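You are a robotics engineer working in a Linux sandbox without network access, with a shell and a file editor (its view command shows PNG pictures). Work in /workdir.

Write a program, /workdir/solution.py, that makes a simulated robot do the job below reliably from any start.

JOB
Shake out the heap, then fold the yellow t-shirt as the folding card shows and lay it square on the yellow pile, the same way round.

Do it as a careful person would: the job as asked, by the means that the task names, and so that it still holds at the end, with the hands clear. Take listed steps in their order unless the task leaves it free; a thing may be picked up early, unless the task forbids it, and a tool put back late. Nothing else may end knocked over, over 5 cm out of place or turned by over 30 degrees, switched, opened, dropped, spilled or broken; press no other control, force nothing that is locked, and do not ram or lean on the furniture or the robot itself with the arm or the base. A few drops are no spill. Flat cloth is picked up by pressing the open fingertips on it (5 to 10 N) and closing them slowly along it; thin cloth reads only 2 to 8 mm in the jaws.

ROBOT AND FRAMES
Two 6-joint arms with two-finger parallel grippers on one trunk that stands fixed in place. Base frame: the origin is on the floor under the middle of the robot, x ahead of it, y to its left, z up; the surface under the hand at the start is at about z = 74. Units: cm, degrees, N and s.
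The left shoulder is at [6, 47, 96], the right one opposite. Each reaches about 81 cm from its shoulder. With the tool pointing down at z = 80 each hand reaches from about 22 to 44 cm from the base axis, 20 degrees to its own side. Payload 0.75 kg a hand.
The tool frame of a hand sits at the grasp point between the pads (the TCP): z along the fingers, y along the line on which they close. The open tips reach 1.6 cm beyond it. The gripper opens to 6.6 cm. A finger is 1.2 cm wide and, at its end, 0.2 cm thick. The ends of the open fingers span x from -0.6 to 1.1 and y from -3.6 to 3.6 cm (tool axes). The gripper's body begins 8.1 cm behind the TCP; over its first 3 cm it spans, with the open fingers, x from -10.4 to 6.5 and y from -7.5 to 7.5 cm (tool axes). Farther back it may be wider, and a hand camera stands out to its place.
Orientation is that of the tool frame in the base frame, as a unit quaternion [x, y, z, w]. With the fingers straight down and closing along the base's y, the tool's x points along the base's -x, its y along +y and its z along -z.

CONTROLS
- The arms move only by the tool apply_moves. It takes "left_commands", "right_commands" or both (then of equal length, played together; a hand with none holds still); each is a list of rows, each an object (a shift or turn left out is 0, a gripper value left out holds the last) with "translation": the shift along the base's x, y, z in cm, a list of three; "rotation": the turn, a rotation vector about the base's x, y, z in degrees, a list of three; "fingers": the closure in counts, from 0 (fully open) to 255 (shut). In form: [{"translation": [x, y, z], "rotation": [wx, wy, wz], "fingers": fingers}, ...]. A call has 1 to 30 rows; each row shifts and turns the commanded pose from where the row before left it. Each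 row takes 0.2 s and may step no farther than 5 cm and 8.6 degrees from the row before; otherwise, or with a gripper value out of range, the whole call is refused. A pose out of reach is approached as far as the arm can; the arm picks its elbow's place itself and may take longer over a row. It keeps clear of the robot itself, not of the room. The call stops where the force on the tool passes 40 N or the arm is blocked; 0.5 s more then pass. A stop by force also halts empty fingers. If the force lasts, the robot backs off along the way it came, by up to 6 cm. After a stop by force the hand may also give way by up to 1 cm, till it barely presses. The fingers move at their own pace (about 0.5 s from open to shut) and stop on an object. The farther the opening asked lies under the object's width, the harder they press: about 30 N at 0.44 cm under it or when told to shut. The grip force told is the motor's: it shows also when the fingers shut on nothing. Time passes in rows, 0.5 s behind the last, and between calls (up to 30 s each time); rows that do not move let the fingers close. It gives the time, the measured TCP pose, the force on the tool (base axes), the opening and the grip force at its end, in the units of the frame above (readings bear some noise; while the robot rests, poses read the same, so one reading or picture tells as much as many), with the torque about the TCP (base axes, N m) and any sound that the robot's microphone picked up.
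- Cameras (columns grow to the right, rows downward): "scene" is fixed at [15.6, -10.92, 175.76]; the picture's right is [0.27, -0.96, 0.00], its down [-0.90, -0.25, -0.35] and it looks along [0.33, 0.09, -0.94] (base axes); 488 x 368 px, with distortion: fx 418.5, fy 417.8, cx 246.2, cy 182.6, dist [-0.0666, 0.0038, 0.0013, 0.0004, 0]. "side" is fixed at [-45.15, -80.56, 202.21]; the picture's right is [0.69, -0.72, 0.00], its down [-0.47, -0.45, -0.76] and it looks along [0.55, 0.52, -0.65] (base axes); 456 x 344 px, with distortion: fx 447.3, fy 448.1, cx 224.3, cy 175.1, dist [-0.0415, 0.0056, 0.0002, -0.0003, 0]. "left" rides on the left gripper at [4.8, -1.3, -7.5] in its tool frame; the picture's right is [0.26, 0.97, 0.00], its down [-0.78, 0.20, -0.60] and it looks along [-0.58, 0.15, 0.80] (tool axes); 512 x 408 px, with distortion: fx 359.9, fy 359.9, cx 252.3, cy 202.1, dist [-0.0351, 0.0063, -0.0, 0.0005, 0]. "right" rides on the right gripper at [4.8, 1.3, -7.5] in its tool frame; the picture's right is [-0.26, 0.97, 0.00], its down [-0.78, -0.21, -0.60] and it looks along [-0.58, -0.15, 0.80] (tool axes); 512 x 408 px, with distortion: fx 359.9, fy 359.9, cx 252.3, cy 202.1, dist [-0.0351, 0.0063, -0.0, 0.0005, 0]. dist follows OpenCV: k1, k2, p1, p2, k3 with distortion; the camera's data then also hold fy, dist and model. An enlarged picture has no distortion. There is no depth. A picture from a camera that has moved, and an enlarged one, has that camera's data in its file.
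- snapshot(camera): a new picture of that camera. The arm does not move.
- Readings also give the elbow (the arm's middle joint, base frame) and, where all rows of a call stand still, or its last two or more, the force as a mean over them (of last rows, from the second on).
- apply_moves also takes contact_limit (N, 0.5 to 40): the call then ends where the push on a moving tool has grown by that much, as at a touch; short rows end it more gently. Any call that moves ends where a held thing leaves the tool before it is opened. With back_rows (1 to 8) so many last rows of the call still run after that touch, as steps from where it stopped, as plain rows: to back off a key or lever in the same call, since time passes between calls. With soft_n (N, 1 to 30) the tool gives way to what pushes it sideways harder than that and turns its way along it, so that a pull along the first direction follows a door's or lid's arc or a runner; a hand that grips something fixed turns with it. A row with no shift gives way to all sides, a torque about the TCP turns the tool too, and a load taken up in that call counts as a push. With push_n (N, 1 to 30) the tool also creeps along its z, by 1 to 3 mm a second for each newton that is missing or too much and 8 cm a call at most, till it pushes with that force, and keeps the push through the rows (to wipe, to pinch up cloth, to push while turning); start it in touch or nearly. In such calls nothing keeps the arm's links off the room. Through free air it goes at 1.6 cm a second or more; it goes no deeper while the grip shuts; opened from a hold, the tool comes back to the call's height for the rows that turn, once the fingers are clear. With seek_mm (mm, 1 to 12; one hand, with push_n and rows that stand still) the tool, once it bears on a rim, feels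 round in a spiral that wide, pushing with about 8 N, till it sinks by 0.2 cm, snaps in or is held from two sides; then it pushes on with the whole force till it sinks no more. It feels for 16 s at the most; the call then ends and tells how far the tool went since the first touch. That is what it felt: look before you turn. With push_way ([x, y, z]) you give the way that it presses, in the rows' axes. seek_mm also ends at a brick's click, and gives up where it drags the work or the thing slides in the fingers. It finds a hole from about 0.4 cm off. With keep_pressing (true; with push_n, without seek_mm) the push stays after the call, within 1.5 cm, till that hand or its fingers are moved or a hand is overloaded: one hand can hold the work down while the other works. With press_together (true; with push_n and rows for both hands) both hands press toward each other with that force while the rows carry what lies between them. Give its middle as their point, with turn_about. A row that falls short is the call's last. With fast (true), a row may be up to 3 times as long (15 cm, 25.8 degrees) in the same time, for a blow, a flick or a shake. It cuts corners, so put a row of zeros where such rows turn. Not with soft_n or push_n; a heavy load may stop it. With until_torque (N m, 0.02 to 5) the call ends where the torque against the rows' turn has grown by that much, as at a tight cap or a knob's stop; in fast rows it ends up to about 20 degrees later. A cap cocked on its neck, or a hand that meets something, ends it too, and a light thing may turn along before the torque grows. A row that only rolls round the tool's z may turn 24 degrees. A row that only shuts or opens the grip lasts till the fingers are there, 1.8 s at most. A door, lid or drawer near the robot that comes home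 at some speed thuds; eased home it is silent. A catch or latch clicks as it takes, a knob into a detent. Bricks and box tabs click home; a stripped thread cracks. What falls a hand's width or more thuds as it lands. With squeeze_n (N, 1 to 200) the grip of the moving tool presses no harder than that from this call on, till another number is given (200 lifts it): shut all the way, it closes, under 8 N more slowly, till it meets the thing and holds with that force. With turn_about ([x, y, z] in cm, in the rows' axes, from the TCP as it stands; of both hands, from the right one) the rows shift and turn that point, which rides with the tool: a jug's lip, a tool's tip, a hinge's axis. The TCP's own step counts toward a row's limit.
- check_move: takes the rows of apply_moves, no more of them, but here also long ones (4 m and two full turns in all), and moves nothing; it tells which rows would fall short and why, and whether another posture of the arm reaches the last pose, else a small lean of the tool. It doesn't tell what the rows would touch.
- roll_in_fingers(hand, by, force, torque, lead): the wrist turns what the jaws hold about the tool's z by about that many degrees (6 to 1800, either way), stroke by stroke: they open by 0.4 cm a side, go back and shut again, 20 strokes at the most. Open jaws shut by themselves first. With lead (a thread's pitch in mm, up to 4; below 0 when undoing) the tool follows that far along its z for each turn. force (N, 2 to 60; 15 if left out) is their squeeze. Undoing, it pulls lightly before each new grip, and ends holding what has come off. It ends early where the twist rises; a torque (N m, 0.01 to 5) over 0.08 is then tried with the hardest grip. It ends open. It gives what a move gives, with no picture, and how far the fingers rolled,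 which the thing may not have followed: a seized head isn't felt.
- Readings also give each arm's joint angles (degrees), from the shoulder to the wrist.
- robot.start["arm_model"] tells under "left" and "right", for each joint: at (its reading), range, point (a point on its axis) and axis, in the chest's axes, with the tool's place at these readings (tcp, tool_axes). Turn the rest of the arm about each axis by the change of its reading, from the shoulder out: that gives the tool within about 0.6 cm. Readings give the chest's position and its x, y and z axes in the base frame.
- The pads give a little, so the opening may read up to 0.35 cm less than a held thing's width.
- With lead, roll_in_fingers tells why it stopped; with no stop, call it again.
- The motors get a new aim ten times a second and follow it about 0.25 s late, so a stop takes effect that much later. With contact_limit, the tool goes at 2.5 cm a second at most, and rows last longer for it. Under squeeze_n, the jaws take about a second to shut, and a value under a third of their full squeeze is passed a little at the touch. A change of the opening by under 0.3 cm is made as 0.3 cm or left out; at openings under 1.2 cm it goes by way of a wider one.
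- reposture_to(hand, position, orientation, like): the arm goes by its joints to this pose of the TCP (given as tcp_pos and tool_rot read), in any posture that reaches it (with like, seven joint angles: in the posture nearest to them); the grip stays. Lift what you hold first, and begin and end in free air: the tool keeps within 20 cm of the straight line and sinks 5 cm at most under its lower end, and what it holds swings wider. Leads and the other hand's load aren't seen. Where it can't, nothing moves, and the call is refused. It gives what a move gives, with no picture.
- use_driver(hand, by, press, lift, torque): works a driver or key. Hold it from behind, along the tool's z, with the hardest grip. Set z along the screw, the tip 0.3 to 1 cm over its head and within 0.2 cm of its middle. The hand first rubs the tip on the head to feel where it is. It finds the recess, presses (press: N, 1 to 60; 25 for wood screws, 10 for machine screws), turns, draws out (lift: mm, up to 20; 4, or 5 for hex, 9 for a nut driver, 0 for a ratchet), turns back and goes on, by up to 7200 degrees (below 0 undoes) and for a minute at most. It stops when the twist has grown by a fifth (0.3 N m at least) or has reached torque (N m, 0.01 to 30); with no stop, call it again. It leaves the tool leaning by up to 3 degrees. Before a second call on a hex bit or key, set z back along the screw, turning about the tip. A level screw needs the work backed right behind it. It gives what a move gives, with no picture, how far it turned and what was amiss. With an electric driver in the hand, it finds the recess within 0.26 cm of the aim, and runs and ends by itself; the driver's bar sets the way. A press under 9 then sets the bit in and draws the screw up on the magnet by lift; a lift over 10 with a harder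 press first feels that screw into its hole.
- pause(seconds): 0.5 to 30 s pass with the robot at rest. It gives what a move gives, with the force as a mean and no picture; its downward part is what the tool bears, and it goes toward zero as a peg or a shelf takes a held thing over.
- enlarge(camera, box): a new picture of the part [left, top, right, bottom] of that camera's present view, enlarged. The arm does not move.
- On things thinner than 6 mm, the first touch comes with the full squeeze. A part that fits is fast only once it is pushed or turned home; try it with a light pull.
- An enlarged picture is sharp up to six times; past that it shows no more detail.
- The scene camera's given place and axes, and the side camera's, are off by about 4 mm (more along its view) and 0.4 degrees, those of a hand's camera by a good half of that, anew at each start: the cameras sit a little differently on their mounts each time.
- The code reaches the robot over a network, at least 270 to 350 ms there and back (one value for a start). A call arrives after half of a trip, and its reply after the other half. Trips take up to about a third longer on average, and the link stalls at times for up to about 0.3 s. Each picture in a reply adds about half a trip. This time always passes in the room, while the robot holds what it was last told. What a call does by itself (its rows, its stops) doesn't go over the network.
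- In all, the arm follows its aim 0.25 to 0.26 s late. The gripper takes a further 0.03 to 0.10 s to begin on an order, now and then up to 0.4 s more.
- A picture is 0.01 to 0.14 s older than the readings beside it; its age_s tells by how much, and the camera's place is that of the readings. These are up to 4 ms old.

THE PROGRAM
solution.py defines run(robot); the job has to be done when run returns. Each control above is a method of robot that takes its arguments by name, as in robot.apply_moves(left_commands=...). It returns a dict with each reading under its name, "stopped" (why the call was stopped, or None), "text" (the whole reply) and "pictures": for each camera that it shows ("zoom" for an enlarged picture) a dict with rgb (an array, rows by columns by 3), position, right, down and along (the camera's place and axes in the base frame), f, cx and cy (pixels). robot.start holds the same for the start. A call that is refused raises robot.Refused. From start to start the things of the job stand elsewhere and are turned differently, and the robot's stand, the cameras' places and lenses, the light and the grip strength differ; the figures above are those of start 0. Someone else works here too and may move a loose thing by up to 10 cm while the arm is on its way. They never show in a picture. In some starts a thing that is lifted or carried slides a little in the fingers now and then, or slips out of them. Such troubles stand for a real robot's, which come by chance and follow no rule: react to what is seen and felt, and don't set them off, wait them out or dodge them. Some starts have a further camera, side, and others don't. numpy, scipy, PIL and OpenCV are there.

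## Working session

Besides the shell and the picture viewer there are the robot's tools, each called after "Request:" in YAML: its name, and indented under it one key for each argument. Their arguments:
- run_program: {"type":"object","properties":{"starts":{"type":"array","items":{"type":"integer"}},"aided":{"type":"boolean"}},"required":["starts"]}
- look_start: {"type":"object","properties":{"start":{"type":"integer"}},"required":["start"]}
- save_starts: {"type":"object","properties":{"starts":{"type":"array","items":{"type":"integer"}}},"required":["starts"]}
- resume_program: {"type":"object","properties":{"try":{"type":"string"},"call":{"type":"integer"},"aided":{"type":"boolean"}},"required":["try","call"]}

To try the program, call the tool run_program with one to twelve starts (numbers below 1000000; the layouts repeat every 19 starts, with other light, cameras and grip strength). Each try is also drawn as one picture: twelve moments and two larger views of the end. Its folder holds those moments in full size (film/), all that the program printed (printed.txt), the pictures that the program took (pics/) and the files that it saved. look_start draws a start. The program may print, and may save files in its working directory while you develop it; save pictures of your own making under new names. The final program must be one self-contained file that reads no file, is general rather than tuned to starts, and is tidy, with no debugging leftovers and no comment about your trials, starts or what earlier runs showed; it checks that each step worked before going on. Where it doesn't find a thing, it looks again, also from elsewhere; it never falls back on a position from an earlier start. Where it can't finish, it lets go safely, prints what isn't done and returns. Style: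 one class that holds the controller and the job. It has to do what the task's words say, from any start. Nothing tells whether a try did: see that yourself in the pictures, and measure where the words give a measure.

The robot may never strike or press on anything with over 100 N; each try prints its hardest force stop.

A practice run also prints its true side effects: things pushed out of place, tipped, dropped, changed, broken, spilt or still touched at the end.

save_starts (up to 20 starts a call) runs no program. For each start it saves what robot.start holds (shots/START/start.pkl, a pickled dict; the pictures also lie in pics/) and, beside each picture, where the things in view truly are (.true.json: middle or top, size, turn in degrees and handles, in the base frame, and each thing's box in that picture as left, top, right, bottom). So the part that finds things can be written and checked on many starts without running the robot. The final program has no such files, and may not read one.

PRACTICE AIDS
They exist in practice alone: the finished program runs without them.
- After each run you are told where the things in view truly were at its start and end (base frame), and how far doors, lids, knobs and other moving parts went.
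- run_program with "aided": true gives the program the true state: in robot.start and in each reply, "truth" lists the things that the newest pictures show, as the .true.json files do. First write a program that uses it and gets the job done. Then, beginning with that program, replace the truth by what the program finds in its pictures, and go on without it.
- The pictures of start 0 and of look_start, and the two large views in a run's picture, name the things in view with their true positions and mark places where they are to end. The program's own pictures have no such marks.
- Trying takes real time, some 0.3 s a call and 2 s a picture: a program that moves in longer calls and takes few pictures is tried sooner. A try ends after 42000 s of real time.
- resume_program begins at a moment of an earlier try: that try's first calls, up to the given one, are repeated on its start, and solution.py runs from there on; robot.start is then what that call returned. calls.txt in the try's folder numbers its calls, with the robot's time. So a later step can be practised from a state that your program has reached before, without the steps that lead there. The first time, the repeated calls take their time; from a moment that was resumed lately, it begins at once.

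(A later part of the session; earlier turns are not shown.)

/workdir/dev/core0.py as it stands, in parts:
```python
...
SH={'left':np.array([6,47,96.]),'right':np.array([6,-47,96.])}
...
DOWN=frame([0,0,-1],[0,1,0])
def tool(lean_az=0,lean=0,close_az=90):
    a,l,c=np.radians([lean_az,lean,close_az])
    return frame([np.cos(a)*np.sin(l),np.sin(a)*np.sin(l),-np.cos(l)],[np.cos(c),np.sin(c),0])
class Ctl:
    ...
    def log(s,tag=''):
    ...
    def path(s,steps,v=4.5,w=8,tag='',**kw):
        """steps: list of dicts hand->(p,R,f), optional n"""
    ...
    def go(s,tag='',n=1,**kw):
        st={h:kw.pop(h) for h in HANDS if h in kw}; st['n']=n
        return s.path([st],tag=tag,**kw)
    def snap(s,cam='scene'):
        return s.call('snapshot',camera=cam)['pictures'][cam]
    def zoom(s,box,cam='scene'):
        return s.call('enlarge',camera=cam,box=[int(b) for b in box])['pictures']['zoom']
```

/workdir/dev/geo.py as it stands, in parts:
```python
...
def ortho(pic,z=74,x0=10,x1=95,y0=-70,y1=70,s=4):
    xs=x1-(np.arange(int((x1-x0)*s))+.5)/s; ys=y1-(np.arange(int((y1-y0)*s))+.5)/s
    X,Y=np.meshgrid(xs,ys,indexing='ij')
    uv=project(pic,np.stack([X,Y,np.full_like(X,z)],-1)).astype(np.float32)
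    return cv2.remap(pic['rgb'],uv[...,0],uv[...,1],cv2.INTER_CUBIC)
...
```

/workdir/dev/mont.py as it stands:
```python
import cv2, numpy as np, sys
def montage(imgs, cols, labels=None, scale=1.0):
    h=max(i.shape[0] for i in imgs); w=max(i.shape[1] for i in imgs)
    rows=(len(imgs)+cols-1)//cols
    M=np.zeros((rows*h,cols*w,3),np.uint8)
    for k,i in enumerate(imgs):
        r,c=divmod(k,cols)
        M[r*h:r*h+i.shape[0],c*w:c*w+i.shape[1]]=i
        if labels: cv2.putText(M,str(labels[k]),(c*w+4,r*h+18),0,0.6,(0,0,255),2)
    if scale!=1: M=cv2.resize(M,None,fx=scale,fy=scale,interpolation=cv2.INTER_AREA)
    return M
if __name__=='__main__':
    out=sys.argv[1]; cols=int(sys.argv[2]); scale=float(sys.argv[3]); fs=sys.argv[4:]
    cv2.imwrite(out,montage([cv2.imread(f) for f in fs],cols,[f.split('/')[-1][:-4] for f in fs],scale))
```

View /workdir/tmp/a.png

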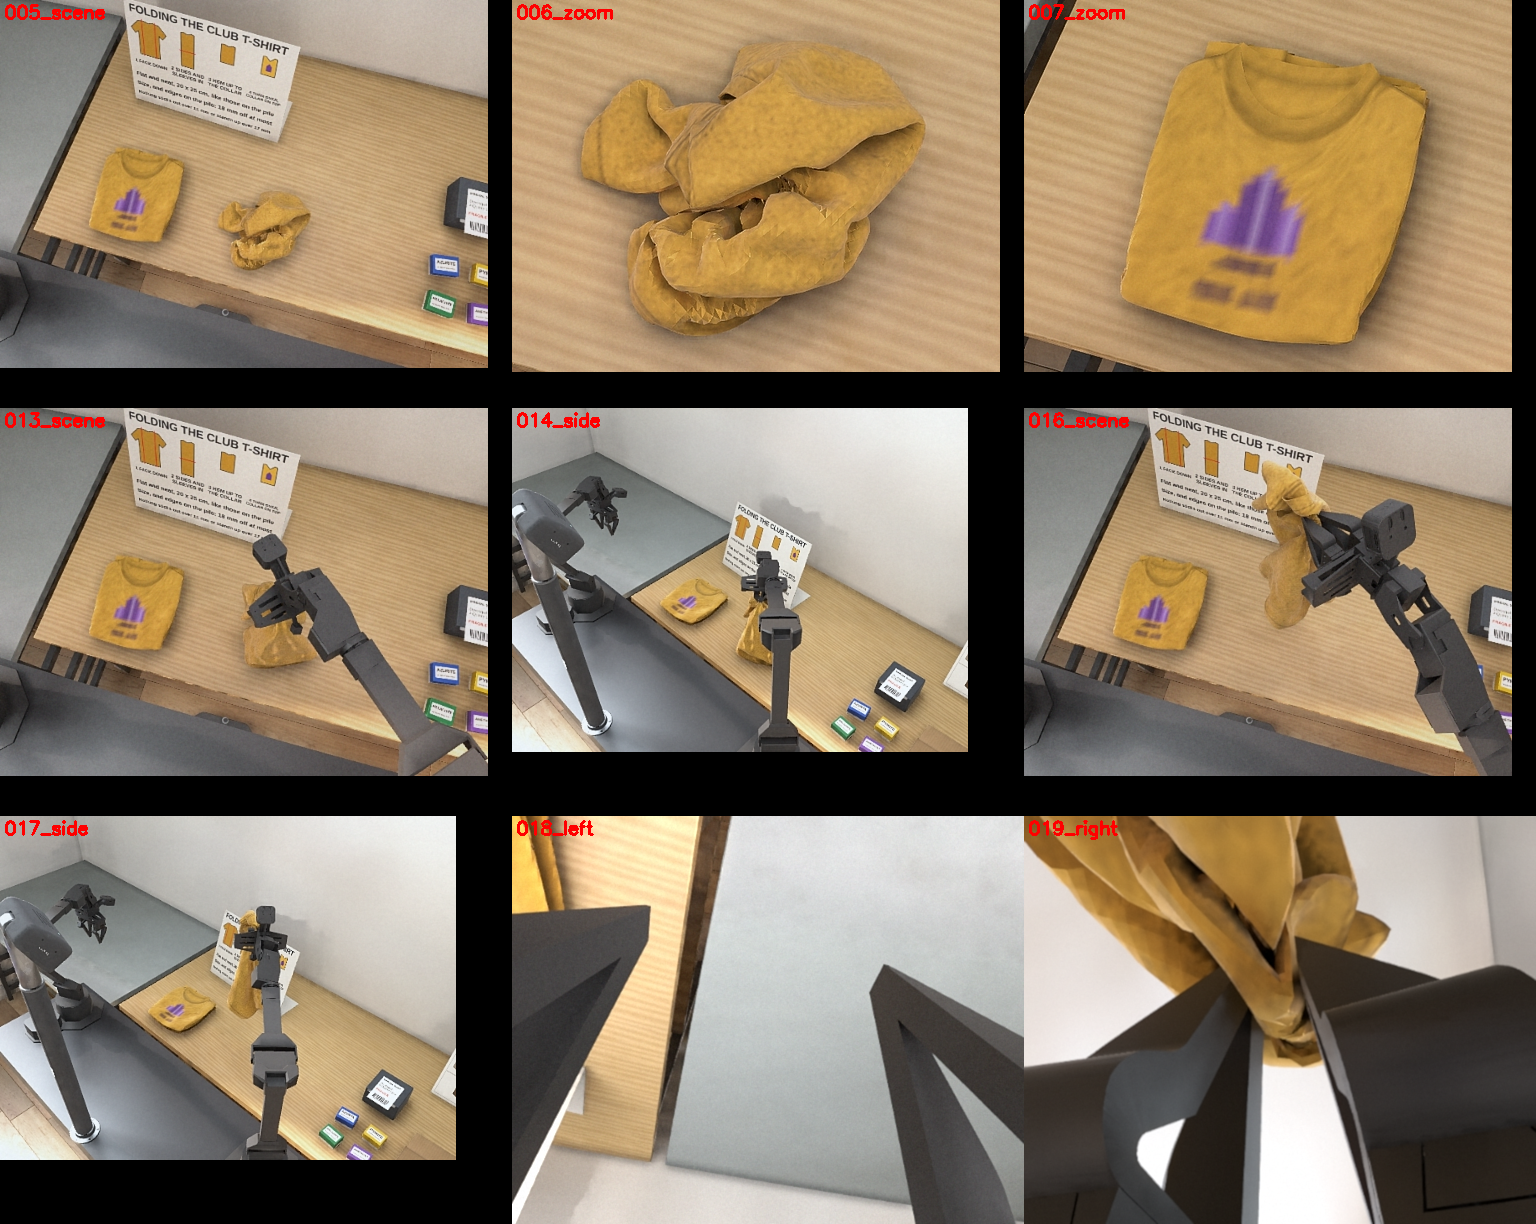

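```bash
cd /workdir; python3 - <<'EOF'
import pickle,sys,cv2,json,numpy as np
sys.path.insert(0,'dev')
from mont import montage
from geo import *
ims=[]
for s in range(19):
    d=pickle.load(open(f'shots/{s}/start.pkl','rb'))
    im=ortho(d['pictures']['scene'],x0=15,x1=75,y0=-45,y1=55).astype(np.float32)+4
    im=cv2.GaussianBlur(im,(0,0),1)
    f=np.log(im[...,0]*im[...,1])/2-np.log(im[...,2])
    ims.append(cv2.applyColorMap(np.clip(f/1.6*255,0,255).astype(np.uint8),cv2.COLORMAP_TURBO))
cv2.imwrite('tmp/m1.png',montage(ims,4,list(range(19))))
EOF
```

```text
(no output)
```

View /workdir/tmp/m1.png

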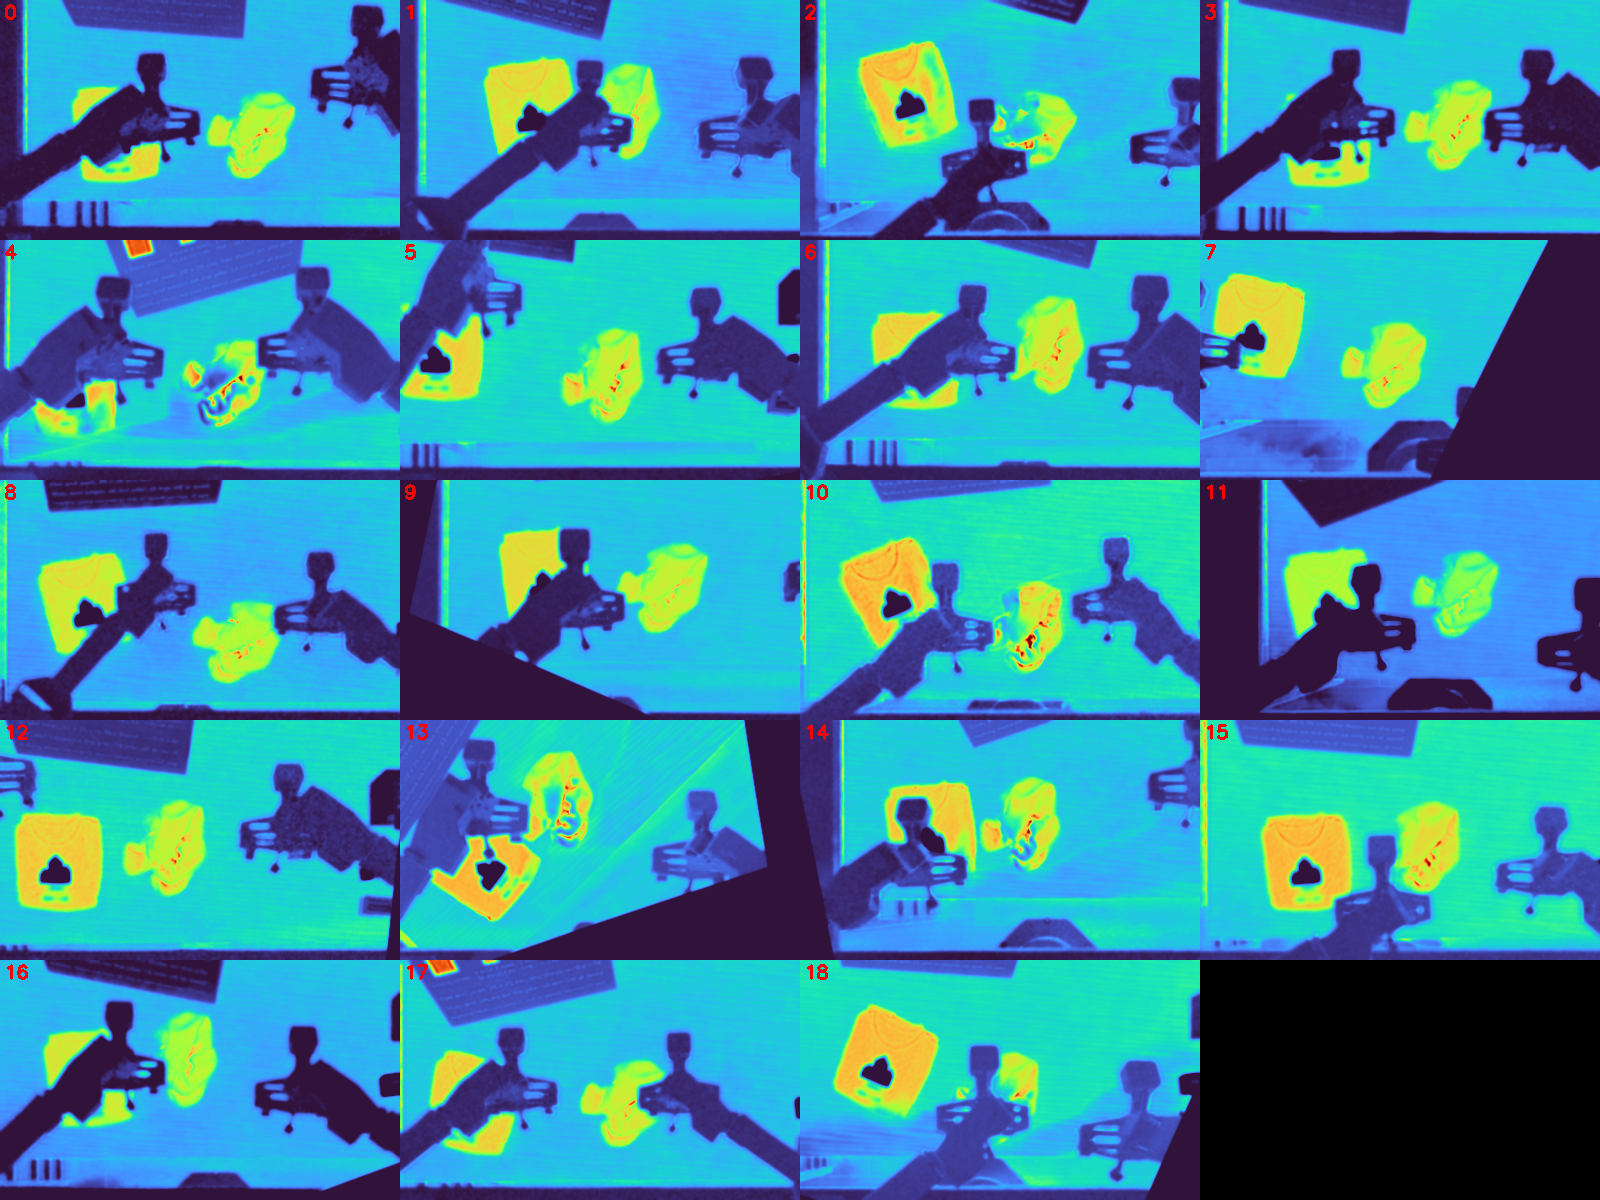

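```bash
cd /workdir; cat >> dev/core0.py <<'EOF'
def project(pic, P):
    d=np.asarray(P,float)-np.asarray(pic['position'])
    z=d@np.asarray(pic['along']); x=d@np.asarray(pic['right'])/z; y=d@np.asarray(pic['down'])/z
    if pic.get('dist') is not None:
        k1,k2,p1,p2,k3=pic['dist']; r2=x*x+y*y; g=1+k1*r2+k2*r2*r2+k3*r2**3
        x,y=x*g+2*p1*x*y+p2*(r2+2*x*x), y*g+p1*(r2+2*y*y)+2*p2*x*y
    return np.stack([pic['f']*x+pic['cx'], pic.get('fy',pic['f'])*y+pic['cy']],-1)
def az(h,p): return np.degrees(np.arctan2(p[1]-SH[h][1],p[0]-SH[h][0]))
def radial(h,p,lean,roll=0):
    a=az(h,p); return tool(a,lean,a+90)*Rot.from_euler('z',roll,degrees=True)
def truth(c,name='yellow t-shirt'):
    return [t for t in c.r['truth'] if t['name']==name][0]
def zoom_at(c,p,half,cam='scene'):
    pic=c.robot.start['pictures'][cam] if cam in('scene','side') else c.snap(cam)
    u,v=project(pic,p); s=half*pic['f']/np.linalg.norm(np.asarray(p)-pic['position'])
    H,W=pic['rgb'].shape[:2]
    return c.zoom([max(0,u-s),max(0,v-s*.76),min(W,u+s),min(H,v+s*.76)],cam)
PARK={'left':([25,55,105],DOWN),'right':([25,-55,105],DOWN)}
EOF
cat > dev/e2.py <<'EOF'
def run(robot):
    print('clock',time.strftime('%H:%M:%S'))
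    c=Ctl(robot)
    t=truth(c); g=np.array(t['centre'])
    k=int(os.getcwd().split('start')[-1])
    off={0:(4,-4),3:(-6,0),6:(0,0),9:(-3,-3),11:(5,0),15:(-7,0)}[k]
    g[:2]+=off
    c.go('park',**PARK)
    c.snap()
    R=radial('right',g,20)
    z=R.apply([0,0,1])
    g[2]=79.5
    c.go('above',right=(g-z*12,R,80))
    c.path([{'right':(g,R),'v':3},{'right':(None,None,255)}],tag='grab')
    top=np.array([45,-5,142.])
    c.path([{'right':(g+[0,0,20],R)},{'right':(top,radial('right',top,75))}],v=9,w=18,fast=True,tag='lift')
    up=np.array([0,0,1.])
    st=[]
    for i in range(3): st+=[{'right':(top-up*12,)},{'right':(top,)}]
    c.path(st+[{'right':(),'n':2}],v=14,fast=True,tag='shake')
    c.snap(); c.snap('side')
    end=np.array([38,-42,80.])
    mid=np.array([42,-36,100.])
    c.path([{'right':(top+[0,3,-8],)},{'right':(mid,radial('right',mid,40))},{'right':(end,radial('right',end,20))},{'right':(None,None,0)},{'right':(end+[0,0,15],)},{'right':PARK['right']}],tag='lay')
    c.snap(); zoom_at(c,[45,-20,74],36)
    c.log('end')
    print('clock',time.strftime('%H:%M:%S'))
EOF
cat dev/core0.py dev/e2.py > solution.py
```

```text
(no output)
```

Request:
run_program:
  starts: [0,3,6,9,11,15]
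  aided: true

```text
start 0: the program ran to its end; ended at 27 s after 11 calls; force stops 1, the hardest at 55 N; side effects: club tee is still touched; picture: runs/004_start0/film.png
truly, at the start (base frame, cm): yellow t-shirt middle [40.8, -9.1, 77.5], its own corners (two of the hem, then the upper outer ends) [[42.4, -15.5, 74.1], [38.4, -9.7, 74.1], [43.3, 1.2, 74.1], [45.0, -7.3, 74.1]], the middle of its top edge [43.2, -7.9, 81.6], 17% lying open; folded yellow t-shirt middle [40.5, 24.6, 77.1], turned -85.0 degrees; folded yellow t-shirt middle [41.7, 25.4, 75.0], turned -88.0 degrees; malachite box middle [33.5, -52.6, 75.7], turned -96.0 degrees; azurite box middle [42.7, -52.6, 75.7], turned -83.0 degrees; folding card middle [73.0, 14.4, 88.5], turned -95.0 degrees
truly, at the end (base frame, cm): yellow t-shirt middle [41.9, -32.2, 75.8], its own corners (two of the hem, then the upper outer ends) [[39.9, -14.9, 74.9], [45.0, -12.5, 75.5], [44.8, -26.6, 78.6], [42.3, -32.5, 74.1]], the middle of its top edge [44.1, -40.0, 77.9], 27% lying open; azurite box middle [42.7, -52.6, 75.7], turned -83.0 degrees; malachite box middle [33.5, -52.6, 75.7], turned -96.0 degrees; pyrite box middle [42.7, -62.8, 75.7], turned -93.0 degrees; amethyst box middle [33.5, -62.8, 75.7], turned -85.0 degrees; label feeder middle [58.6, -58.0, 77.7], turned -90.0 degrees; brown carton left wall middle [43.0, -78.5, 74.8], turned to 2.0 degrees (shut 90.0, open 0.0); brown carton left top flap middle [51.0, -78.5, 74.8], turned to 0.0 degrees (shut 90.0, open 0.0); brown carton front top flap middle [51.4, -82.0, 74.2], turned to 0.0 degrees (shut 90.0, open 0.0); folded yellow t-shirt middle [40.5, 24.6, 77.1], turned -85.0 degrees
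truly, parts that move: brown carton left wall turns from 90 (shut) to 0 (open) degrees: 2 at the start, 2 to 2 on the way, 2 at the end; brown carton left top flap turns from 90 (shut) to 0 (open) degrees: 0 at the start, 0 to 0 on the way, 0 at the end; brown carton front top flap turns from 90 (shut) to 0 (open) degrees: 0 at the start, 0 to 0 on the way, 0 at the end
ck': [44.6, -8.3, 80.4]}
[5] lift wall 170 t 12.6 stop None pics []
     l [24.6, 54.64, 105.49] err [-0.4  -0.36  0.49] [-1.1 -0.2  0.2] F [-0.7, -0.8, -0.5] w 6.6 0.0 q [-23.4, -29.9, 0.0, 118.9, 1.1, 91.3, -23.3]
     r [45.45, -6.82, 134.83] err [ 0.45 -1.82 -7.17] [-6.4  6.7 -0.5] F [-1.2, -1.3, -1.7] w 0.16 29.8 q [44.9, 26.1, 0.0, 14.7, 1.9, 73.6, -0.9]
     T {'centre': [46.1, -6.0, 114.9], 'top_z': 135.1, 'own_corners': [[43.8, -9.8, 93.7], [44.7, -4.1, 95.0], [45.2, 0.2, 111.9], [48.7, -13.3, 108.5]], 'lies_open': 0.1, 'neck': [48.1, 0.7, 128.1]}
[6] shake wall 274 t 20.1 stop None pics []
     l [24.64, 54.68, 105.57] err [-0.36 -0.32  0.57] [-1.  -0.3  0.2] F [0.5, -1.0, 0.1] w 6.6 0.1 q [-23.5, -29.8, 0.0, 118.8, 1.1, 91.3, -23.3]
     r [45.02, -6.81, 134.12] err [ 0.02 -1.81 -7.88] [-6.5  6.6 -0.1] F [-2.3, -3.4, -4.3] w 0.16 30.0 q [45.2, 18.8, 0.0, 29.7, 2.1, 65.8, -1.3]
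     T {'centre': [46.2, -5.7, 114.0], 'top_z': 134.4, 'own_corners': [[44.3, -8.8, 92.7], [45.5, -3.4, 94.2], [45.4, 0.5, 111.2], [48.1, -13.3, 107.6]], 'lies_open': 0.1, 'neck': [48.1, 0.6, 127.4]}
[9] lay STOP wall 406 t 25.9 stop stopped in row 19 (right hand): the force on the tool passed its limit at 55 N (the readings are from after the stop); the commanded pose is now the measured one pics []
     l [24.66, 54.7, 105.6] err [-0.34 -0.3   0.6 ] [-1.  -0.3  0.2] F [-0.7, 0.0, -0.3] w 6.6 0.1 q [-23.5, -29.8, 0.0, 118.7, 1.2, 91.3, -23.4]
     r [39.01, -43.52, 76.55] err [ 14.01  11.48 -28.45] [  1.6 -16.8   7.9] F [-1.7, -2.2, 6.9] w 4.06 0.0 q [5.3, 17.5, 0.0, 137.4, 7.9, 8.3, -10.3]
     T {'centre': [41.9, -31.9, 75.8], 'top_z': 80.2, 'own_corners': [[39.9, -14.9, 74.9], [45.1, -12.5, 75.5], [44.9, -26.3, 78.6], [42.2, -32.3, 74.1]], 'lies_open': 0.27, 'neck': [44.2, -39.9, 77.8]}

[11] end wall 438 t 25.9 stop stopped in row 19 (right hand): the force on the tool passed its limit at 55 N (the readings are from after the stop); the commanded pose is now the measured one pics []
     l [24.66, 54.7, 105.6] err [-0.34 -0.3   0.6 ] [-1.  -0.3  0.2] F [-0.7, 0.0, -0.3] w 6.6 0.1 q [-23.5, -29.8, 0.0, 118.7, 1.2, 91.3, -23.4]
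     r [39.01, -43.52, 76.55] err [0. 0. 0.] [0. 0. 0.] F [-1.7, -2.2, 6.9] w 4.06 0.0 q [5.3, 17.5, 0.0, 137.4, 7.9, 8.3, -10.3]
     T {'centre': [41.9, -31.9, 75.8], 'top_z': 80.2, 'own_corners': [[39.9, -14.9, 74.9], [45.1, -12.5, 75.5], [44.9, -26.3, 78.6], [42.2, -32.3, 74.1]], 'lies_open': 0.27, 'neck': [44.2, -39.9, 77.8]}
clock 02:37:27

start 3: the program ran to its end; ended at 29 s after 11 calls; force stops 1, the hardest at 67 N; side effects: club tee is still touched; picture: runs/004_start3/film.png
truly, at the start (base frame, cm): yellow t-shirt middle [44.9, -8.4, 77.5], its own corners (two of the hem, then the upper outer ends) [[47.4, -14.4, 74.1], [42.6, -9.3, 74.1], [45.9, 2.2, 74.1], [48.7, -5.9, 74.1]], the middle of its top edge [47.1, -6.7, 81.6], 17% lying open; folded yellow t-shirt middle [40.7, 22.7, 77.1], turned -85.0 degrees; folded yellow t-shirt middle [41.9, 23.5, 75.0], turned -87.0 degrees
truly, at the end (base frame, cm): yellow t-shirt middle [41.9, -32.0, 76.1], its own corners (two of the hem, then the upper outer ends) [[32.9, -26.1, 75.3], [39.4, -31.9, 74.3], [45.7, -18.1, 74.4], [41.2, -18.4, 74.1]], the middle of its top edge [48.3, -24.0, 74.1], 23% lying open; azurite box middle [42.7, -52.6, 75.7], turned -83.0 degrees; malachite box middle [33.5, -52.6, 75.7], turned -96.0 degrees; pyrite box middle [42.7, -62.8, 75.7], turned -93.0 degrees; amethyst box middle [33.5, -62.8, 75.7], turned -85.0 degrees; label feeder middle [58.6, -58.0, 77.7], turned -90.0 degrees; brown carton left bottom flap middle [35.0, -78.5, 74.8], turned to 0.0 degrees (shut 90.0, open 0.0); brown carton left wall middle [43.0, -78.5, 74.8], turned to 2.0 degrees (shut 90.0, open 0.0); brown carton left top flap middle [51.0, -78.5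, 74.8], turned to 0.0 degrees (shut 90.0, open 0.0); brown carton front bottom flap middle [34.6, -82.0, 74.2], turned to 0.0 degrees (shut 90.0, open 0.0)
truly, parts that move: brown carton left bottom flap turns from 90 (shut) to 0 (open) degrees: 0 at the start, 0 to 0 on the way, 0 at the end; brown carton left wall turns from 90 (shut) to 0 (open) degrees: 2 at the start, 2 to 2 on the way, 2 at the end; brown carton left top flap turns from 90 (shut) to 0 (open) degrees: 0 at the start, 0 to 0 on the way, 0 at the end; brown carton front bottom flap turns from 90 (shut) to 0 (open) degrees: 0 at the start, 0 to 0 on the way, 0 at the end
.2, -6.3, 81.5]}
[5] lift wall 247 t 16.2 stop None pics []
     l [24.59, 54.77, 105.24] err [-0.41 -0.23  0.24] [-1.3  0.1 -0.1] F [-0.3, -0.2, -0.1] w 6.6 0.1 q [-23.8, -29.6, 0.0, 119.3, 1.1, 91.0, -23.9]
     r [43.86, -4.96, 133.24] err [-1.14  0.04 -8.76] [-9.3  8.3  1.7] F [-1.7, -1.3, -1.5] w 0.54 3.7 q [47.6, 26.5, 0.0, 15.8, 1.2, 75.2, -1.0]
     T {'centre': [45.8, -3.4, 117.1], 'top_z': 134.0, 'own_corners': [[38.6, -5.5, 108.7], [42.8, -2.8, 114.2], [44.2, 4.4, 105.6], [43.3, -4.6, 100.4]], 'lies_open': 0.12, 'neck': [48.9, -1.6, 106.3]}
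[6] shake wall 380 t 22.5 stop None pics []
     l [24.58, 54.79, 105.27] err [-0.42 -0.21  0.27] [-1.3  0.1 -0.1] F [-1.3, -0.6, -0.5] w 6.6 0.2 q [-23.9, -29.6, 0.0, 119.2, 1.2, 91.0, -23.9]
     r [44.24, -5.46, 132.47] err [-0.76 -0.46 -9.53] [-9.2  8.3  1.8] F [-3.1, -4.0, -5.8] w 0.54 3.9 q [46.7, 20.5, 0.0, 28.6, 2.1, 68.4, -1.9]
     T {'centre': [46.7, -4.1, 116.3], 'top_z': 133.2, 'own_corners': [[40.1, -5.5, 107.7], [43.8, -3.6, 113.3], [45.2, 3.4, 104.7], [44.7, -5.4, 99.5]], 'lies_open': 0.12, 'neck': [50.1, -2.5, 105.6]}
[9] lay STOP wall 521 t 28.0 stop stopped in row 19 (right hand): the force on the tool passed its limit at 67 N (the readings are from after the stop); the commanded pose is now the measured one pics []
     l [24.6, 54.8, 105.29] err [-0.4  -0.2   0.29] [-1.3  0.   0. ] F [-1.0, -0.9, -1.1] w 6.6 0.0 q [-23.9, -29.5, 0.0, 119.1, 1.2, 91.0, -24.0]
     r [38.36, -41.32, 76.4] err [ 13.36  13.68 -28.6 ] [  3.5 -14.5  10.4] F [1.1, -0.7, 6.2] w 4.25 0.2 q [8.5, 17.8, 0.0, 136.6, 12.7, 11.4, -14.2]
     T {'centre': [41.9, -32.0, 76.0], 'top_z': 80.6, 'own_corners': [[32.8, -26.1, 75.3], [39.4, -31.9, 74.3], [45.7, -18.1, 74.5], [41.2, -18.4, 74.1]], 'lies_open': 0.24, 'neck': [48.3, -24.0, 74.2]}

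[11] end wall 541 t 28.0 stop stopped in row 19 (right hand): the force on the tool passed its limit at 67 N (the readings are from after the stop); the commanded pose is now the measured one pics []
     l [24.6, 54.8, 105.29] err [-0.4  -0.2   0.29] [-1.3  0.   0. ] F [-1.0, -0.9, -1.1] w 6.6 0.0 q [-23.9, -29.5, 0.0, 119.1, 1.2, 91.0, -24.0]
     r [38.36, -41.32, 76.4] err [0. 0. 0.] [0. 0. 0.] F [1.1, -0.7, 6.2] w 4.25 0.2 q [8.5, 17.8, 0.0, 136.6, 12.7, 11.4, -14.2]
     T {'centre': [41.9, -32.0, 76.0], 'top_z': 80.6, 'own_corners': [[32.8, -26.1, 75.3], [39.4, -31.9, 74.3], [45.7, -18.1, 74.5], [41.2, -18.4, 74.1]], 'lies_open': 0.24, 'neck': [48.3, -24.0, 74.2]}
clock 02:39:10

start 6: the program ran to its end; ended at 31 s after 11 calls; force stops 1, the hardest at 65 N; side effects: club tee is still touched; picture: runs/004_start6/film.png
truly, at the start (base frame, cm): yellow t-shirt middle [47.6, -6.5, 77.5], its own corners (two of the hem, then the upper outer ends) [[52.2, -11.0, 74.1], [45.9, -8.2, 74.1], [44.4, 3.7, 74.1], [50.2, -2.7, 74.1]], the middle of its top edge [49.0, -4.1, 81.6], 17% lying open; folded yellow t-shirt middle [43.3, 25.6, 77.1], turned -87.0 degrees; folded yellow t-shirt middle [44.3, 26.1, 75.0], turned -90.0 degrees
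truly, at the end (base frame, cm): yellow t-shirt middle [43.2, -34.9, 75.9], its own corners (two of the hem, then the upper outer ends) [[35.6, -22.9, 74.2], [41.3, -28.2, 74.2], [47.1, -28.3, 75.8], [51.3, -22.1, 74.1]], the middle of its top edge [45.8, -37.7, 78.5], 21% lying open; azurite box middle [42.7, -52.6, 75.7], turned -83.0 degrees; malachite box middle [33.5, -52.6, 75.7], turned -96.0 degrees; pyrite box middle [42.7, -62.8, 75.7], turned -93.0 degrees; amethyst box middle [33.5, -62.8, 75.7], turned -85.0 degrees; label feeder middle [58.6, -58.0, 77.7], turned -90.0 degrees; brown carton left wall middle [43.0, -78.5, 74.8], turned to 2.0 degrees (shut 90.0, open 0.0); brown carton left bottom flap middle [35.0, -78.5, 74.8], turned to 0.0 degrees (shut 90.0, open 0.0); brown carton left top flap middle [51.0, -78.5, 74.8], turned to 0.0 degrees (shut 90.0, open 0.0); brown carton front bottom flap middle [34.6, -82.0, 74.2], turned to 0.0 degrees (shut 90.0, open 0.0); folded yellow t-shirt middle [43.3, 25.6, 77.1], turned -87.0 degrees
truly, parts that move: brown carton left bottom flap turns from 90 (shut) to 0 (open) degrees: 0 at the start, 0 to 0 on the way, 0 at the end; brown carton front bottom flap turns from 90 (shut) to 0 (open) degrees: 0 at the start, 0 to 0 on the way, 0 at the end; brown carton left wall turns from 90 (shut) to 0 (open) degrees: 2 at the start, 2 to 2 on the way, 2 at the end; brown carton left top flap turns from 90 (shut) to 0 (open) degrees: 0 at the start, 0 to 0 on the way, 0 at the end
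-2.8, 79.6]}
[5] lift wall 294 t 16.7 stop None pics []
     l [24.75, 54.87, 105.53] err [-0.25 -0.13  0.53] [-1.4 -0.1  0.1] F [-0.3, -0.5, 0.5] w 6.6 0.1 q [-24.0, -29.3, 0.0, 118.5, 1.3, 91.4, -24.0]
     r [46.21, -5.26, 131.33] err [  1.21  -0.26 -10.67] [-9.7 10.  -0.1] F [-1.7, -1.3, -1.7] w 0.78 12.5 q [45.5, 29.0, 0.0, 14.8, 1.6, 75.2, -0.5]
     T {'centre': [48.2, -4.0, 120.1], 'top_z': 133.4, 'own_corners': [[40.3, -8.6, 102.1], [45.9, -5.4, 110.6], [48.0, 4.3, 118.3], [53.5, 1.6, 104.0]], 'lies_open': 0.13, 'neck': [49.5, 0.1, 130.2]}
[6] shake wall 475 t 23.6 stop None pics []
     l [24.76, 54.88, 105.55] err [-0.24 -0.12  0.55] [-1.4 -0.1  0.1] F [-0.4, 0.0, 1.0] w 6.6 0.1 q [-24.1, -29.3, 0.0, 118.4, 1.3, 91.3, -24.0]
     r [45.71, -5.58, 131.43] err [  0.71  -0.58 -10.57] [-10.    9.8   0.6] F [-1.7, -2.7, -4.3] w 0.78 12.5 q [45.5, 24.2, 0.0, 23.4, 2.1, 71.4, -1.4]
     T {'centre': [47.5, -4.5, 120.0], 'top_z': 133.5, 'own_corners': [[40.7, -8.8, 101.9], [45.5, -5.5, 110.6], [47.8, 4.0, 118.3], [52.8, 0.2, 103.7]], 'lies_open': 0.12, 'neck': [49.3, -0.4, 130.1]}
[9] lay STOP wall 638 t 29.4 stop stopped in row 19 (right hand): the force on the tool passed its limit at 65 N (the readings are from after the stop); the commanded pose is now the measured one pics []
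     l [24.77, 54.89, 105.55] err [-0.23 -0.11  0.55] [-1.4 -0.1  0.1] F [0.6, -0.6, 0.0] w 6.6 0.0 q [-24.1, -29.3, 0.0, 118.4, 1.3, 91.3, -24.0]
     r [41.26, -41.19, 76.84] err [ 16.26  13.81 -28.16] [  1.8 -16.2   9.6] F [1.1, -1.6, 6.4] w 4.73 0.1 q [9.0, 19.6, 0.0, 131.6, 3.0, 12.6, -3.5]
     T {'centre': [43.3, -34.8, 75.9], 'top_z': 80.4, 'own_corners': [[35.6, -22.9, 74.2], [41.3, -28.3, 74.2], [46.9, -28.2, 75.7], [51.3, -22.1, 74.1]], 'lies_open': 0.21, 'neck': [45.6, -37.1, 78.6]}

[11] end wall 666 t 29.4 stop stopped in row 19 (right hand): the force on the tool passed its limit at 65 N (the readings are from after the stop); the commanded pose is now the measured one pics []
     l [24.77, 54.89, 105.55] err [-0.23 -0.11  0.55] [-1.4 -0.1  0.1] F [0.6, -0.6, 0.0] w 6.6 0.0 q [-24.1, -29.3, 0.0, 118.4, 1.3, 91.3, -24.0]
     r [41.26, -41.19, 76.84] err [0. 0. 0.] [0. 0. 0.] F [1.1, -1.6, 6.4] w 4.73 0.1 q [9.0, 19.6, 0.0, 131.6, 3.0, 12.6, -3.5]
     T {'centre': [43.3, -34.8, 75.9], 'top_z': 80.4, 'own_corners': [[35.6, -22.9, 74.2], [41.3, -28.3, 74.2], [46.9, -28.2, 75.7], [51.3, -22.1, 74.1]], 'lies_open': 0.21, 'neck': [45.6, -37.1, 78.6]}
clock 02:41:14

start 9: the program ran to its end; ended at 30 s after 11 calls; force stops 1, the hardest at 64 N; side effects: club tee is still touched; picture: runs/004_start9/film.png
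truly, at the start (base frame, cm): yellow t-shirt middle [48.5, -10.9, 77.5], its own corners (two of the hem, then the upper outer ends) [[50.7, -17.1, 74.1], [46.2, -11.8, 74.1], [50.0, -0.4, 74.1], [52.5, -8.7, 74.1]], the middle of its top edge [50.7, -9.4, 81.6], 17% lying open; folded yellow t-shirt middle [50.2, 18.7, 77.1], turned -83.0 degrees; folded yellow t-shirt middle [51.4, 19.7, 75.0], turned -86.0 degrees; malachite box middle [38.5, -57.6, 75.7], turned -96.0 degrees; azurite box middle [47.7, -57.6, 75.7], turned -83.0 degrees
truly, at the end (base frame, cm): yellow t-shirt middle [43.6, -34.7, 76.3], its own corners (two of the hem, then the upper outer ends) [[44.4, -31.7, 74.5], [41.0, -27.6, 74.2], [46.4, -19.3, 74.4], [43.4, -22.6, 74.1]], the middle of its top edge [48.5, -34.3, 74.6], 22% lying open; malachite box middle [38.5, -57.6, 75.7], turned -96.0 degrees; azurite box middle [47.7, -57.6, 75.7], turned -83.0 degrees; amethyst box middle [38.5, -67.8, 75.7], turned -85.0 degrees; pyrite box middle [47.7, -67.8, 75.7], turned -93.0 degrees; label feeder middle [63.6, -63.0, 77.7], turned -90.0 degrees; brown carton left bottom flap middle [40.0, -83.5, 74.8], turned to 0.0 degrees (shut 90.0, open 0.0); brown carton left wall middle [48.0, -83.5, 74.8], turned to 2.0 degrees (shut 90.0, open 0.0); brown carton left top flap middle [56.0, -83.5, 74.8], turned to 0.0 degrees (shut 90.0, open 0.0); brown carton front bottom flap middle [39.6, -87.0, 74.2], turned to 0.0 degrees (shut 90.0, open 0.0)
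truly, parts that move: brown carton left bottom flap turns from 90 (shut) to 0 (open) degrees: 0 at the start, 0 to 0 on the way, 0 at the end; brown carton left wall turns from 90 (shut) to 0 (open) degrees: 2 at the start, 2 to 2 on the way, 2 at the end; brown carton left top flap turns from 90 (shut) to 0 (open) degrees: 0 at the start, 0 to 0 on the way, 0 at the end; brown carton front bottom flap turns from 90 (shut) to 0 (open) degrees: 0 at the start, 0 to 0 on the way, 0 at the end
'neck': [51.4, -9.4, 81.3]}
[5] lift wall 259 t 16.2 stop None pics []
     l [24.79, 54.8, 105.6] err [-0.21 -0.2   0.6 ] [-1.4 -0.1  0.1] F [0.2, -1.4, -0.2] w 6.6 0.1 q [-23.8, -29.3, 0.0, 118.3, 1.3, 91.5, -23.7]
     r [45.67, -5.78, 133.78] err [ 0.67 -0.78 -8.22] [-6.8  7.2 -0.7] F [-1.6, -1.8, -2.6] w 0.6 4.7 q [45.9, 26.3, 0.0, 16.7, 0.7, 71.9, 0.1]
     T {'centre': [48.0, -3.4, 118.9], 'top_z': 133.7, 'own_corners': [[48.8, -5.2, 111.5], [44.3, -3.7, 109.5], [46.8, 4.5, 103.8], [44.2, 1.6, 109.2]], 'lies_open': 0.12, 'neck': [51.8, -7.4, 109.7]}
[6] shake wall 422 t 23.7 stop None pics []
     l [24.8, 54.83, 105.63] err [-0.2  -0.17  0.63] [-1.4 -0.1  0.2] F [-0.5, -0.1, -0.5] w 6.6 0.0 q [-23.9, -29.3, 0.0, 118.3, 1.3, 91.5, -23.7]
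     r [45.26, -5.82, 133.61] err [ 0.26 -0.82 -8.39] [-6.5  6.8 -0.5] F [-3.4, -3.2, -4.7] w 0.6 4.8 q [46.1, 21.3, 0.0, 26.6, 0.8, 66.5, 0.0]
     T {'centre': [47.9, -3.5, 118.6], 'top_z': 133.5, 'own_corners': [[48.8, -5.3, 111.3], [44.2, -3.9, 109.1], [46.4, 4.2, 103.5], [44.0, 1.2, 108.8]], 'lies_open': 0.12, 'neck': [51.7, -7.5, 109.4]}
[9] lay STOP wall 568 t 29.3 stop stopped in row 19 (right hand): the force on the tool passed its limit at 64 N (the readings are from after the stop); the commanded pose is now the measured one pics []
     l [24.79, 54.84, 105.63] err [-0.21 -0.16  0.63] [-1.4 -0.1  0.2] F [1.0, -0.4, -0.9] w 6.6 0.0 q [-23.9, -29.3, 0.0, 118.3, 1.3, 91.5, -23.7]
     r [39.99, -43.38, 77.02] err [ 14.99  11.62 -27.98] [  0.8 -17.    6.9] F [1.7, 1.1, 8.2] w 4.87 0.1 q [6.1, 17.4, 0.0, 135.5, 0.2, 10.0, -1.1]
     T {'centre': [43.6, -34.5, 76.3], 'top_z': 80.6, 'own_corners': [[44.4, -31.6, 74.5], [41.0, -27.6, 74.2], [46.4, -19.3, 74.3], [43.4, -22.5, 74.1]], 'lies_open': 0.22, 'neck': [48.5, -34.3, 74.6]}

[11] end wall 601 t 29.3 stop stopped in row 19 (right hand): the force on the tool passed its limit at 64 N (the readings are from after the stop); the commanded pose is now the measured one pics []
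     l [24.79, 54.84, 105.63] err [-0.21 -0.16  0.63] [-1.4 -0.1  0.2] F [1.0, -0.4, -0.9] w 6.6 0.0 q [-23.9, -29.3, 0.0, 118.3, 1.3, 91.5, -23.7]
     r [39.99, -43.38, 77.02] err [0. 0. 0.] [0. 0. 0.] F [1.7, 1.1, 8.2] w 4.87 0.1 q [6.1, 17.4, 0.0, 135.5, 0.2, 10.0, -1.1]
     T {'centre': [43.6, -34.5, 76.3], 'top_z': 80.6, 'own_corners': [[44.4, -31.6, 74.5], [41.0, -27.6, 74.2], [46.4, -19.3, 74.3], [43.4, -22.5, 74.1]], 'lies_open': 0.22, 'neck': [48.5, -34.3, 74.6]}
clock 02:40:08

start 11: the program ran to its end; ended at 23 s after 11 calls; force stops 1, the hardest at 51 N; side effects: club tee is still touched; picture: runs/004_start11/film.png
truly, at the start (base frame, cm): yellow t-shirt middle [46.3, -10.3, 77.5], its own corners (two of the hem, then the upper outer ends) [[48.3, -16.5, 74.1], [44.0, -11.0, 74.1], [48.2, 0.2, 74.1], [50.4, -8.1, 74.1]], the middle of its top edge [48.6, -8.8, 81.6], 17% lying open; folded yellow t-shirt middle [44.8, 21.5, 77.1], turned -81.0 degrees; folded yellow t-shirt middle [46.0, 22.7, 75.0], turned -84.0 degrees; malachite box middle [33.5, -62.6, 75.7], turned -96.0 degrees; folding card middle [76.3, 7.4, 88.5], turned -70.0 degrees; azurite box middle [42.7, -62.6, 75.7], turned -83.0 degrees
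truly, at the end (base frame, cm): yellow t-shirt middle [44.5, -25.5, 75.5], its own corners (two of the hem, then the upper outer ends) [[50.3, -2.3, 75.1], [46.1, -5.9, 74.4], [39.4, -21.5, 76.1], [51.4, -21.1, 75.6]], the middle of its top edge [44.8, -41.2, 75.9], 30% lying open; azurite box middle [42.7, -62.6, 75.7], turned -83.0 degrees; malachite box middle [33.5, -62.6, 75.7], turned -96.0 degrees; pyrite box middle [42.7, -72.8, 75.7], turned -93.0 degrees; label feeder middle [58.6, -68.0, 77.7], turned -90.0 degrees; amethyst box middle [33.5, -72.8, 75.7], turned -85.0 degrees
eck': [51.8, -8.5, 77.1]}
[5] lift wall 193 t 13.5 stop None pics []
     l [24.88, 55.02, 105.92] err [-0.12  0.02  0.92] [-1.6 -0.1  0.2] F [-0.1, -0.5, -0.2] w 6.6 0.0 q [-24.5, -28.9, 0.0, 117.5, 1.5, 92.0, -24.3]
     r [46.94, -6.32, 132.79] err [ 1.94 -1.32 -9.21] [-7.5  8.5 -1.1] F [-0.9, -1.2, -1.0] w 0.41 23.2 q [44.1, 28.3, 0.0, 14.3, 2.1, 73.7, -0.5]
     T {'centre': [47.5, -4.9, 111.8], 'top_z': 134.7, 'own_corners': [[50.4, -2.6, 88.0], [45.7, -3.9, 89.7], [48.5, 1.7, 109.7], [52.8, -4.4, 107.6]], 'lies_open': 0.1, 'neck': [49.2, -3.9, 132.5]}
[6] shake wall 227 t 16.4 stop None pics []
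     l [24.9, 55.02, 105.94] err [-0.1   0.02  0.94] [-1.6 -0.1  0.2] F [-1.4, -0.6, -0.5] w 6.6 0.1 q [-24.5, -28.9, 0.0, 117.5, 1.5, 92.0, -24.3]
     r [47.21, -5.85, 132.17] err [ 2.21 -0.85 -9.83] [-7.8  8.2 -0.7] F [-2.7, -2.9, -2.3] w 0.41 22.8 q [44.2, 27.0, 0.0, 18.7, 2.4, 70.8, -1.1]
     T {'centre': [48.2, -4.3, 111.1], 'top_z': 133.8, 'own_corners': [[52.2, -1.7, 87.4], [47.8, -3.6, 89.0], [47.9, 2.5, 109.0], [53.9, -4.1, 107.0]], 'lies_open': 0.09, 'neck': [50.0, -3.5, 131.7]}
[9] lay STOP wall 366 t 22.0 stop stopped in row 19 (right hand): the force on the tool passed its limit at 51 N (the readings are from after the stop); the commanded pose is now the measured one pics []
     l [24.91, 55.04, 105.97] err [-0.09  0.04  0.97] [-1.6 -0.2  0.2] F [-0.5, -0.5, -0.2] w 6.6 0.1 q [-24.5, -28.9, 0.0, 117.4, 1.5, 92.0, -24.3]
     r [41.38, -41.98, 76.43] err [ 16.38  13.02 -28.57] [  1.3 -16.9   8.5] F [-0.2, 1.1, 5.0] w 3.6 0.1 q [8.0, 20.2, 0.0, 132.0, 0.7, 10.9, -1.3]
     T {'centre': [44.6, -25.4, 75.5], 'top_z': 79.3, 'own_corners': [[50.3, -2.2, 75.1], [46.1, -5.9, 74.4], [39.4, -21.4, 76.1], [51.4, -21.1, 75.6]], 'lies_open': 0.3, 'neck': [45.2, -41.0, 76.0]}

[11] end wall 390 t 22.0 stop stopped in row 19 (right hand): the force on the tool passed its limit at 51 N (the readings are from after the stop); the commanded pose is now the measured one pics []
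     l [24.91, 55.04, 105.97] err [-0.09  0.04  0.97] [-1.6 -0.2  0.2] F [-0.5, -0.5, -0.2] w 6.6 0.1 q [-24.5, -28.9, 0.0, 117.4, 1.5, 92.0, -24.3]
     r [41.38, -41.98, 76.43] err [0. 0. 0.] [0. 0. 0.] F [-0.2, 1.1, 5.0] w 3.6 0.1 q [8.0, 20.2, 0.0, 132.0, 0.7, 10.9, -1.3]
     T {'centre': [44.6, -25.4, 75.5], 'top_z': 79.3, 'own_corners': [[50.3, -2.2, 75.1], [46.1, -5.9, 74.4], [39.4, -21.4, 76.1], [51.4, -21.1, 75.6]], 'lies_open': 0.3, 'neck': [45.2, -41.0, 76.0]}
clock 02:36:39

start 15: the program ran to its end; ended at 29 s after 11 calls; force stops 1, the hardest at 56 N; side effects: club tee is still touched; picture: runs/004_start15/film.png
truly, at the start (base frame, cm): yellow t-shirt middle [42.9, -1.2, 77.5], its own corners (two of the hem, then the upper outer ends) [[46.5, -6.6, 74.1], [40.9, -2.5, 74.1], [41.9, 9.4, 74.1], [46.2, 2.0, 74.1]], the middle of its top edge [44.8, 0.8, 81.6], 17% lying open; folded yellow t-shirt middle [38.8, 27.7, 77.1], turned -84.0 degrees; folded yellow t-shirt middle [40.0, 28.6, 75.0], turned -87.0 degrees; azurite box middle [37.7, -47.6, 75.7], turned -83.0 degrees
truly, at the end (base frame, cm): yellow t-shirt middle [41.4, -28.5, 75.9], its own corners (two of the hem, then the upper outer ends) [[36.5, -23.4, 77.5], [47.5, -30.5, 78.0], [48.3, -14.5, 75.5], [36.2, -17.6, 74.1]], the middle of its top edge [50.4, -16.3, 74.7], 24% lying open; azurite box middle [37.7, -47.8, 75.7], turned -83.0 degrees; malachite box middle [28.5, -47.6, 75.7], turned -96.0 degrees; pyrite box middle [37.7, -57.8, 75.7], turned -93.0 degrees; amethyst box middle [28.5, -57.8, 75.7], turned -85.0 degrees; label feeder middle [53.6, -53.0, 77.7], turned -90.0 degrees; brown carton left wall middle [38.0, -73.5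, 74.8], turned to 2.0 degrees (shut 90.0, open 0.0); brown carton left bottom flap middle [30.0, -73.5, 74.8], turned to 0.0 degrees (shut 90.0, open 0.0); brown carton left top flap middle [46.0, -73.5, 74.8], turned to 0.0 degrees (shut 90.0, open 0.0); brown carton middle [38.0, -77.0, 74.2], turned -90.0 degrees; folded yellow t-shirt middle [38.8, 27.7, 77.1], turned -84.0 degrees; folded yellow t-shirt middle [40.0, 28.6, 75.0], turned -87.0 degrees
truly, parts that move: brown carton left bottom flap turns from 90 (shut) to 0 (open) degrees: 0 at the start, 0 to 0 on the way, 0 at the end; brown carton left wall turns from 90 (shut) to 0 (open) degrees: 2 at the start, 2 to 2 on the way, 2 at the end; brown carton front bottom flap turns from 90 (shut) to 0 (open) degrees: 0 at the start, 0 to 0 on the way, 0 at the end; brown carton left top flap turns from 90 (shut) to 0 (open) degrees: 0 at the start, 0 to 0 on the way, 0 at the end
1.0, 81.4]}
[5] lift wall 259 t 16.4 stop None pics []
     l [24.75, 54.99, 105.41] err [-0.25 -0.01  0.41] [-1.4  0.1  0.1] F [-0.1, -1.2, -0.1] w 6.59 0.0 q [-24.2, -29.1, 0.0, 118.6, 1.2, 91.2, -24.2]
     r [43.07, -3.23, 132.56] err [-1.93  1.77 -9.44] [-9.8  7.9  3.2] F [-1.4, -0.3, -1.3] w 0.58 4.6 q [49.6, 27.9, 0.0, 14.8, 0.4, 74.9, -0.9]
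     T {'centre': [44.2, -1.2, 114.4], 'top_z': 133.6, 'own_corners': [[39.5, 2.9, 112.8], [42.7, 7.4, 120.8], [46.9, 6.1, 101.6], [37.4, -4.8, 96.2]], 'lies_open': 0.11, 'neck': [49.9, 4.4, 101.1]}
[6] shake wall 382 t 22.7 stop None pics []
     l [24.77, 55.01, 105.43] err [-0.23  0.01  0.43] [-1.4  0.   0.1] F [-1.5, -0.2, -1.1] w 6.59 0.0 q [-24.3, -29.1, 0.0, 118.5, 1.2, 91.2, -24.2]
     r [43.32, -3.92, 132.67] err [-1.68  1.08 -9.33] [-9.7  7.9  2.6] F [-2.2, -2.3, -3.3] w 0.58 4.5 q [48.9, 25.0, 0.0, 20.1, 0.7, 72.5, -1.2]
     T {'centre': [44.8, -2.3, 114.4], 'top_z': 133.6, 'own_corners': [[39.9, 1.9, 112.6], [43.7, 6.7, 120.5], [47.3, 5.0, 101.4], [38.6, -6.5, 96.0]], 'lies_open': 0.12, 'neck': [50.6, 2.9, 101.0]}
[9] lay STOP wall 508 t 28.3 stop stopped in row 19 (right hand): the force on the tool passed its limit at 56 N (the readings are from after the stop); the commanded pose is now the measured one pics []
     l [24.78, 55.02, 105.44] err [-0.22  0.02  0.44] [-1.4  0.   0.1] F [-0.3, -0.9, -1.0] w 6.59 0.1 q [-24.3, -29.1, 0.0, 118.5, 1.2, 91.2, -24.2]
     r [37.77, -40.03, 76.31] err [ 12.77  14.97 -28.69] [  3.9 -14.6  11.3] F [1.2, -1.2, 5.1] w 4.57 0.0 q [10.8, 17.6, 0.0, 137.5, 14.1, 10.4, -14.1]
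     T {'centre': [41.5, -28.2, 75.9], 'top_z': 80.1, 'own_corners': [[36.7, -23.0, 77.2], [47.7, -30.2, 78.0], [48.3, -14.5, 75.5], [36.2, -17.6, 74.1]], 'lies_open': 0.24, 'neck': [50.4, -16.3, 74.8]}

[11] end wall 533 t 28.3 stop stopped in row 19 (right hand): the force on the tool passed its limit at 56 N (the readings are from after the stop); the commanded pose is now the measured one pics []
     l [24.78, 55.02, 105.44] err [-0.22  0.02  0.44] [-1.4  0.   0.1] F [-0.3, -0.9, -1.0] w 6.59 0.1 q [-24.3, -29.1, 0.0, 118.5, 1.2, 91.2, -24.2]
     r [37.77, -40.03, 76.31] err [0. 0. 0.] [0. 0. 0.] F [1.2, -1.2, 5.1] w 4.57 0.0 q [10.8, 17.6, 0.0, 137.5, 14.1, 10.4, -14.1]
     T {'centre': [41.5, -28.2, 75.9], 'top_z': 80.1, 'own_corners': [[36.7, -23.0, 77.2], [47.7, -30.2, 78.0], [48.3, -14.5, 75.5], [36.2, -17.6, 74.1]], 'lies_open': 0.24, 'neck': [50.4, -16.3, 74.8]}
clock 02:39:01
```

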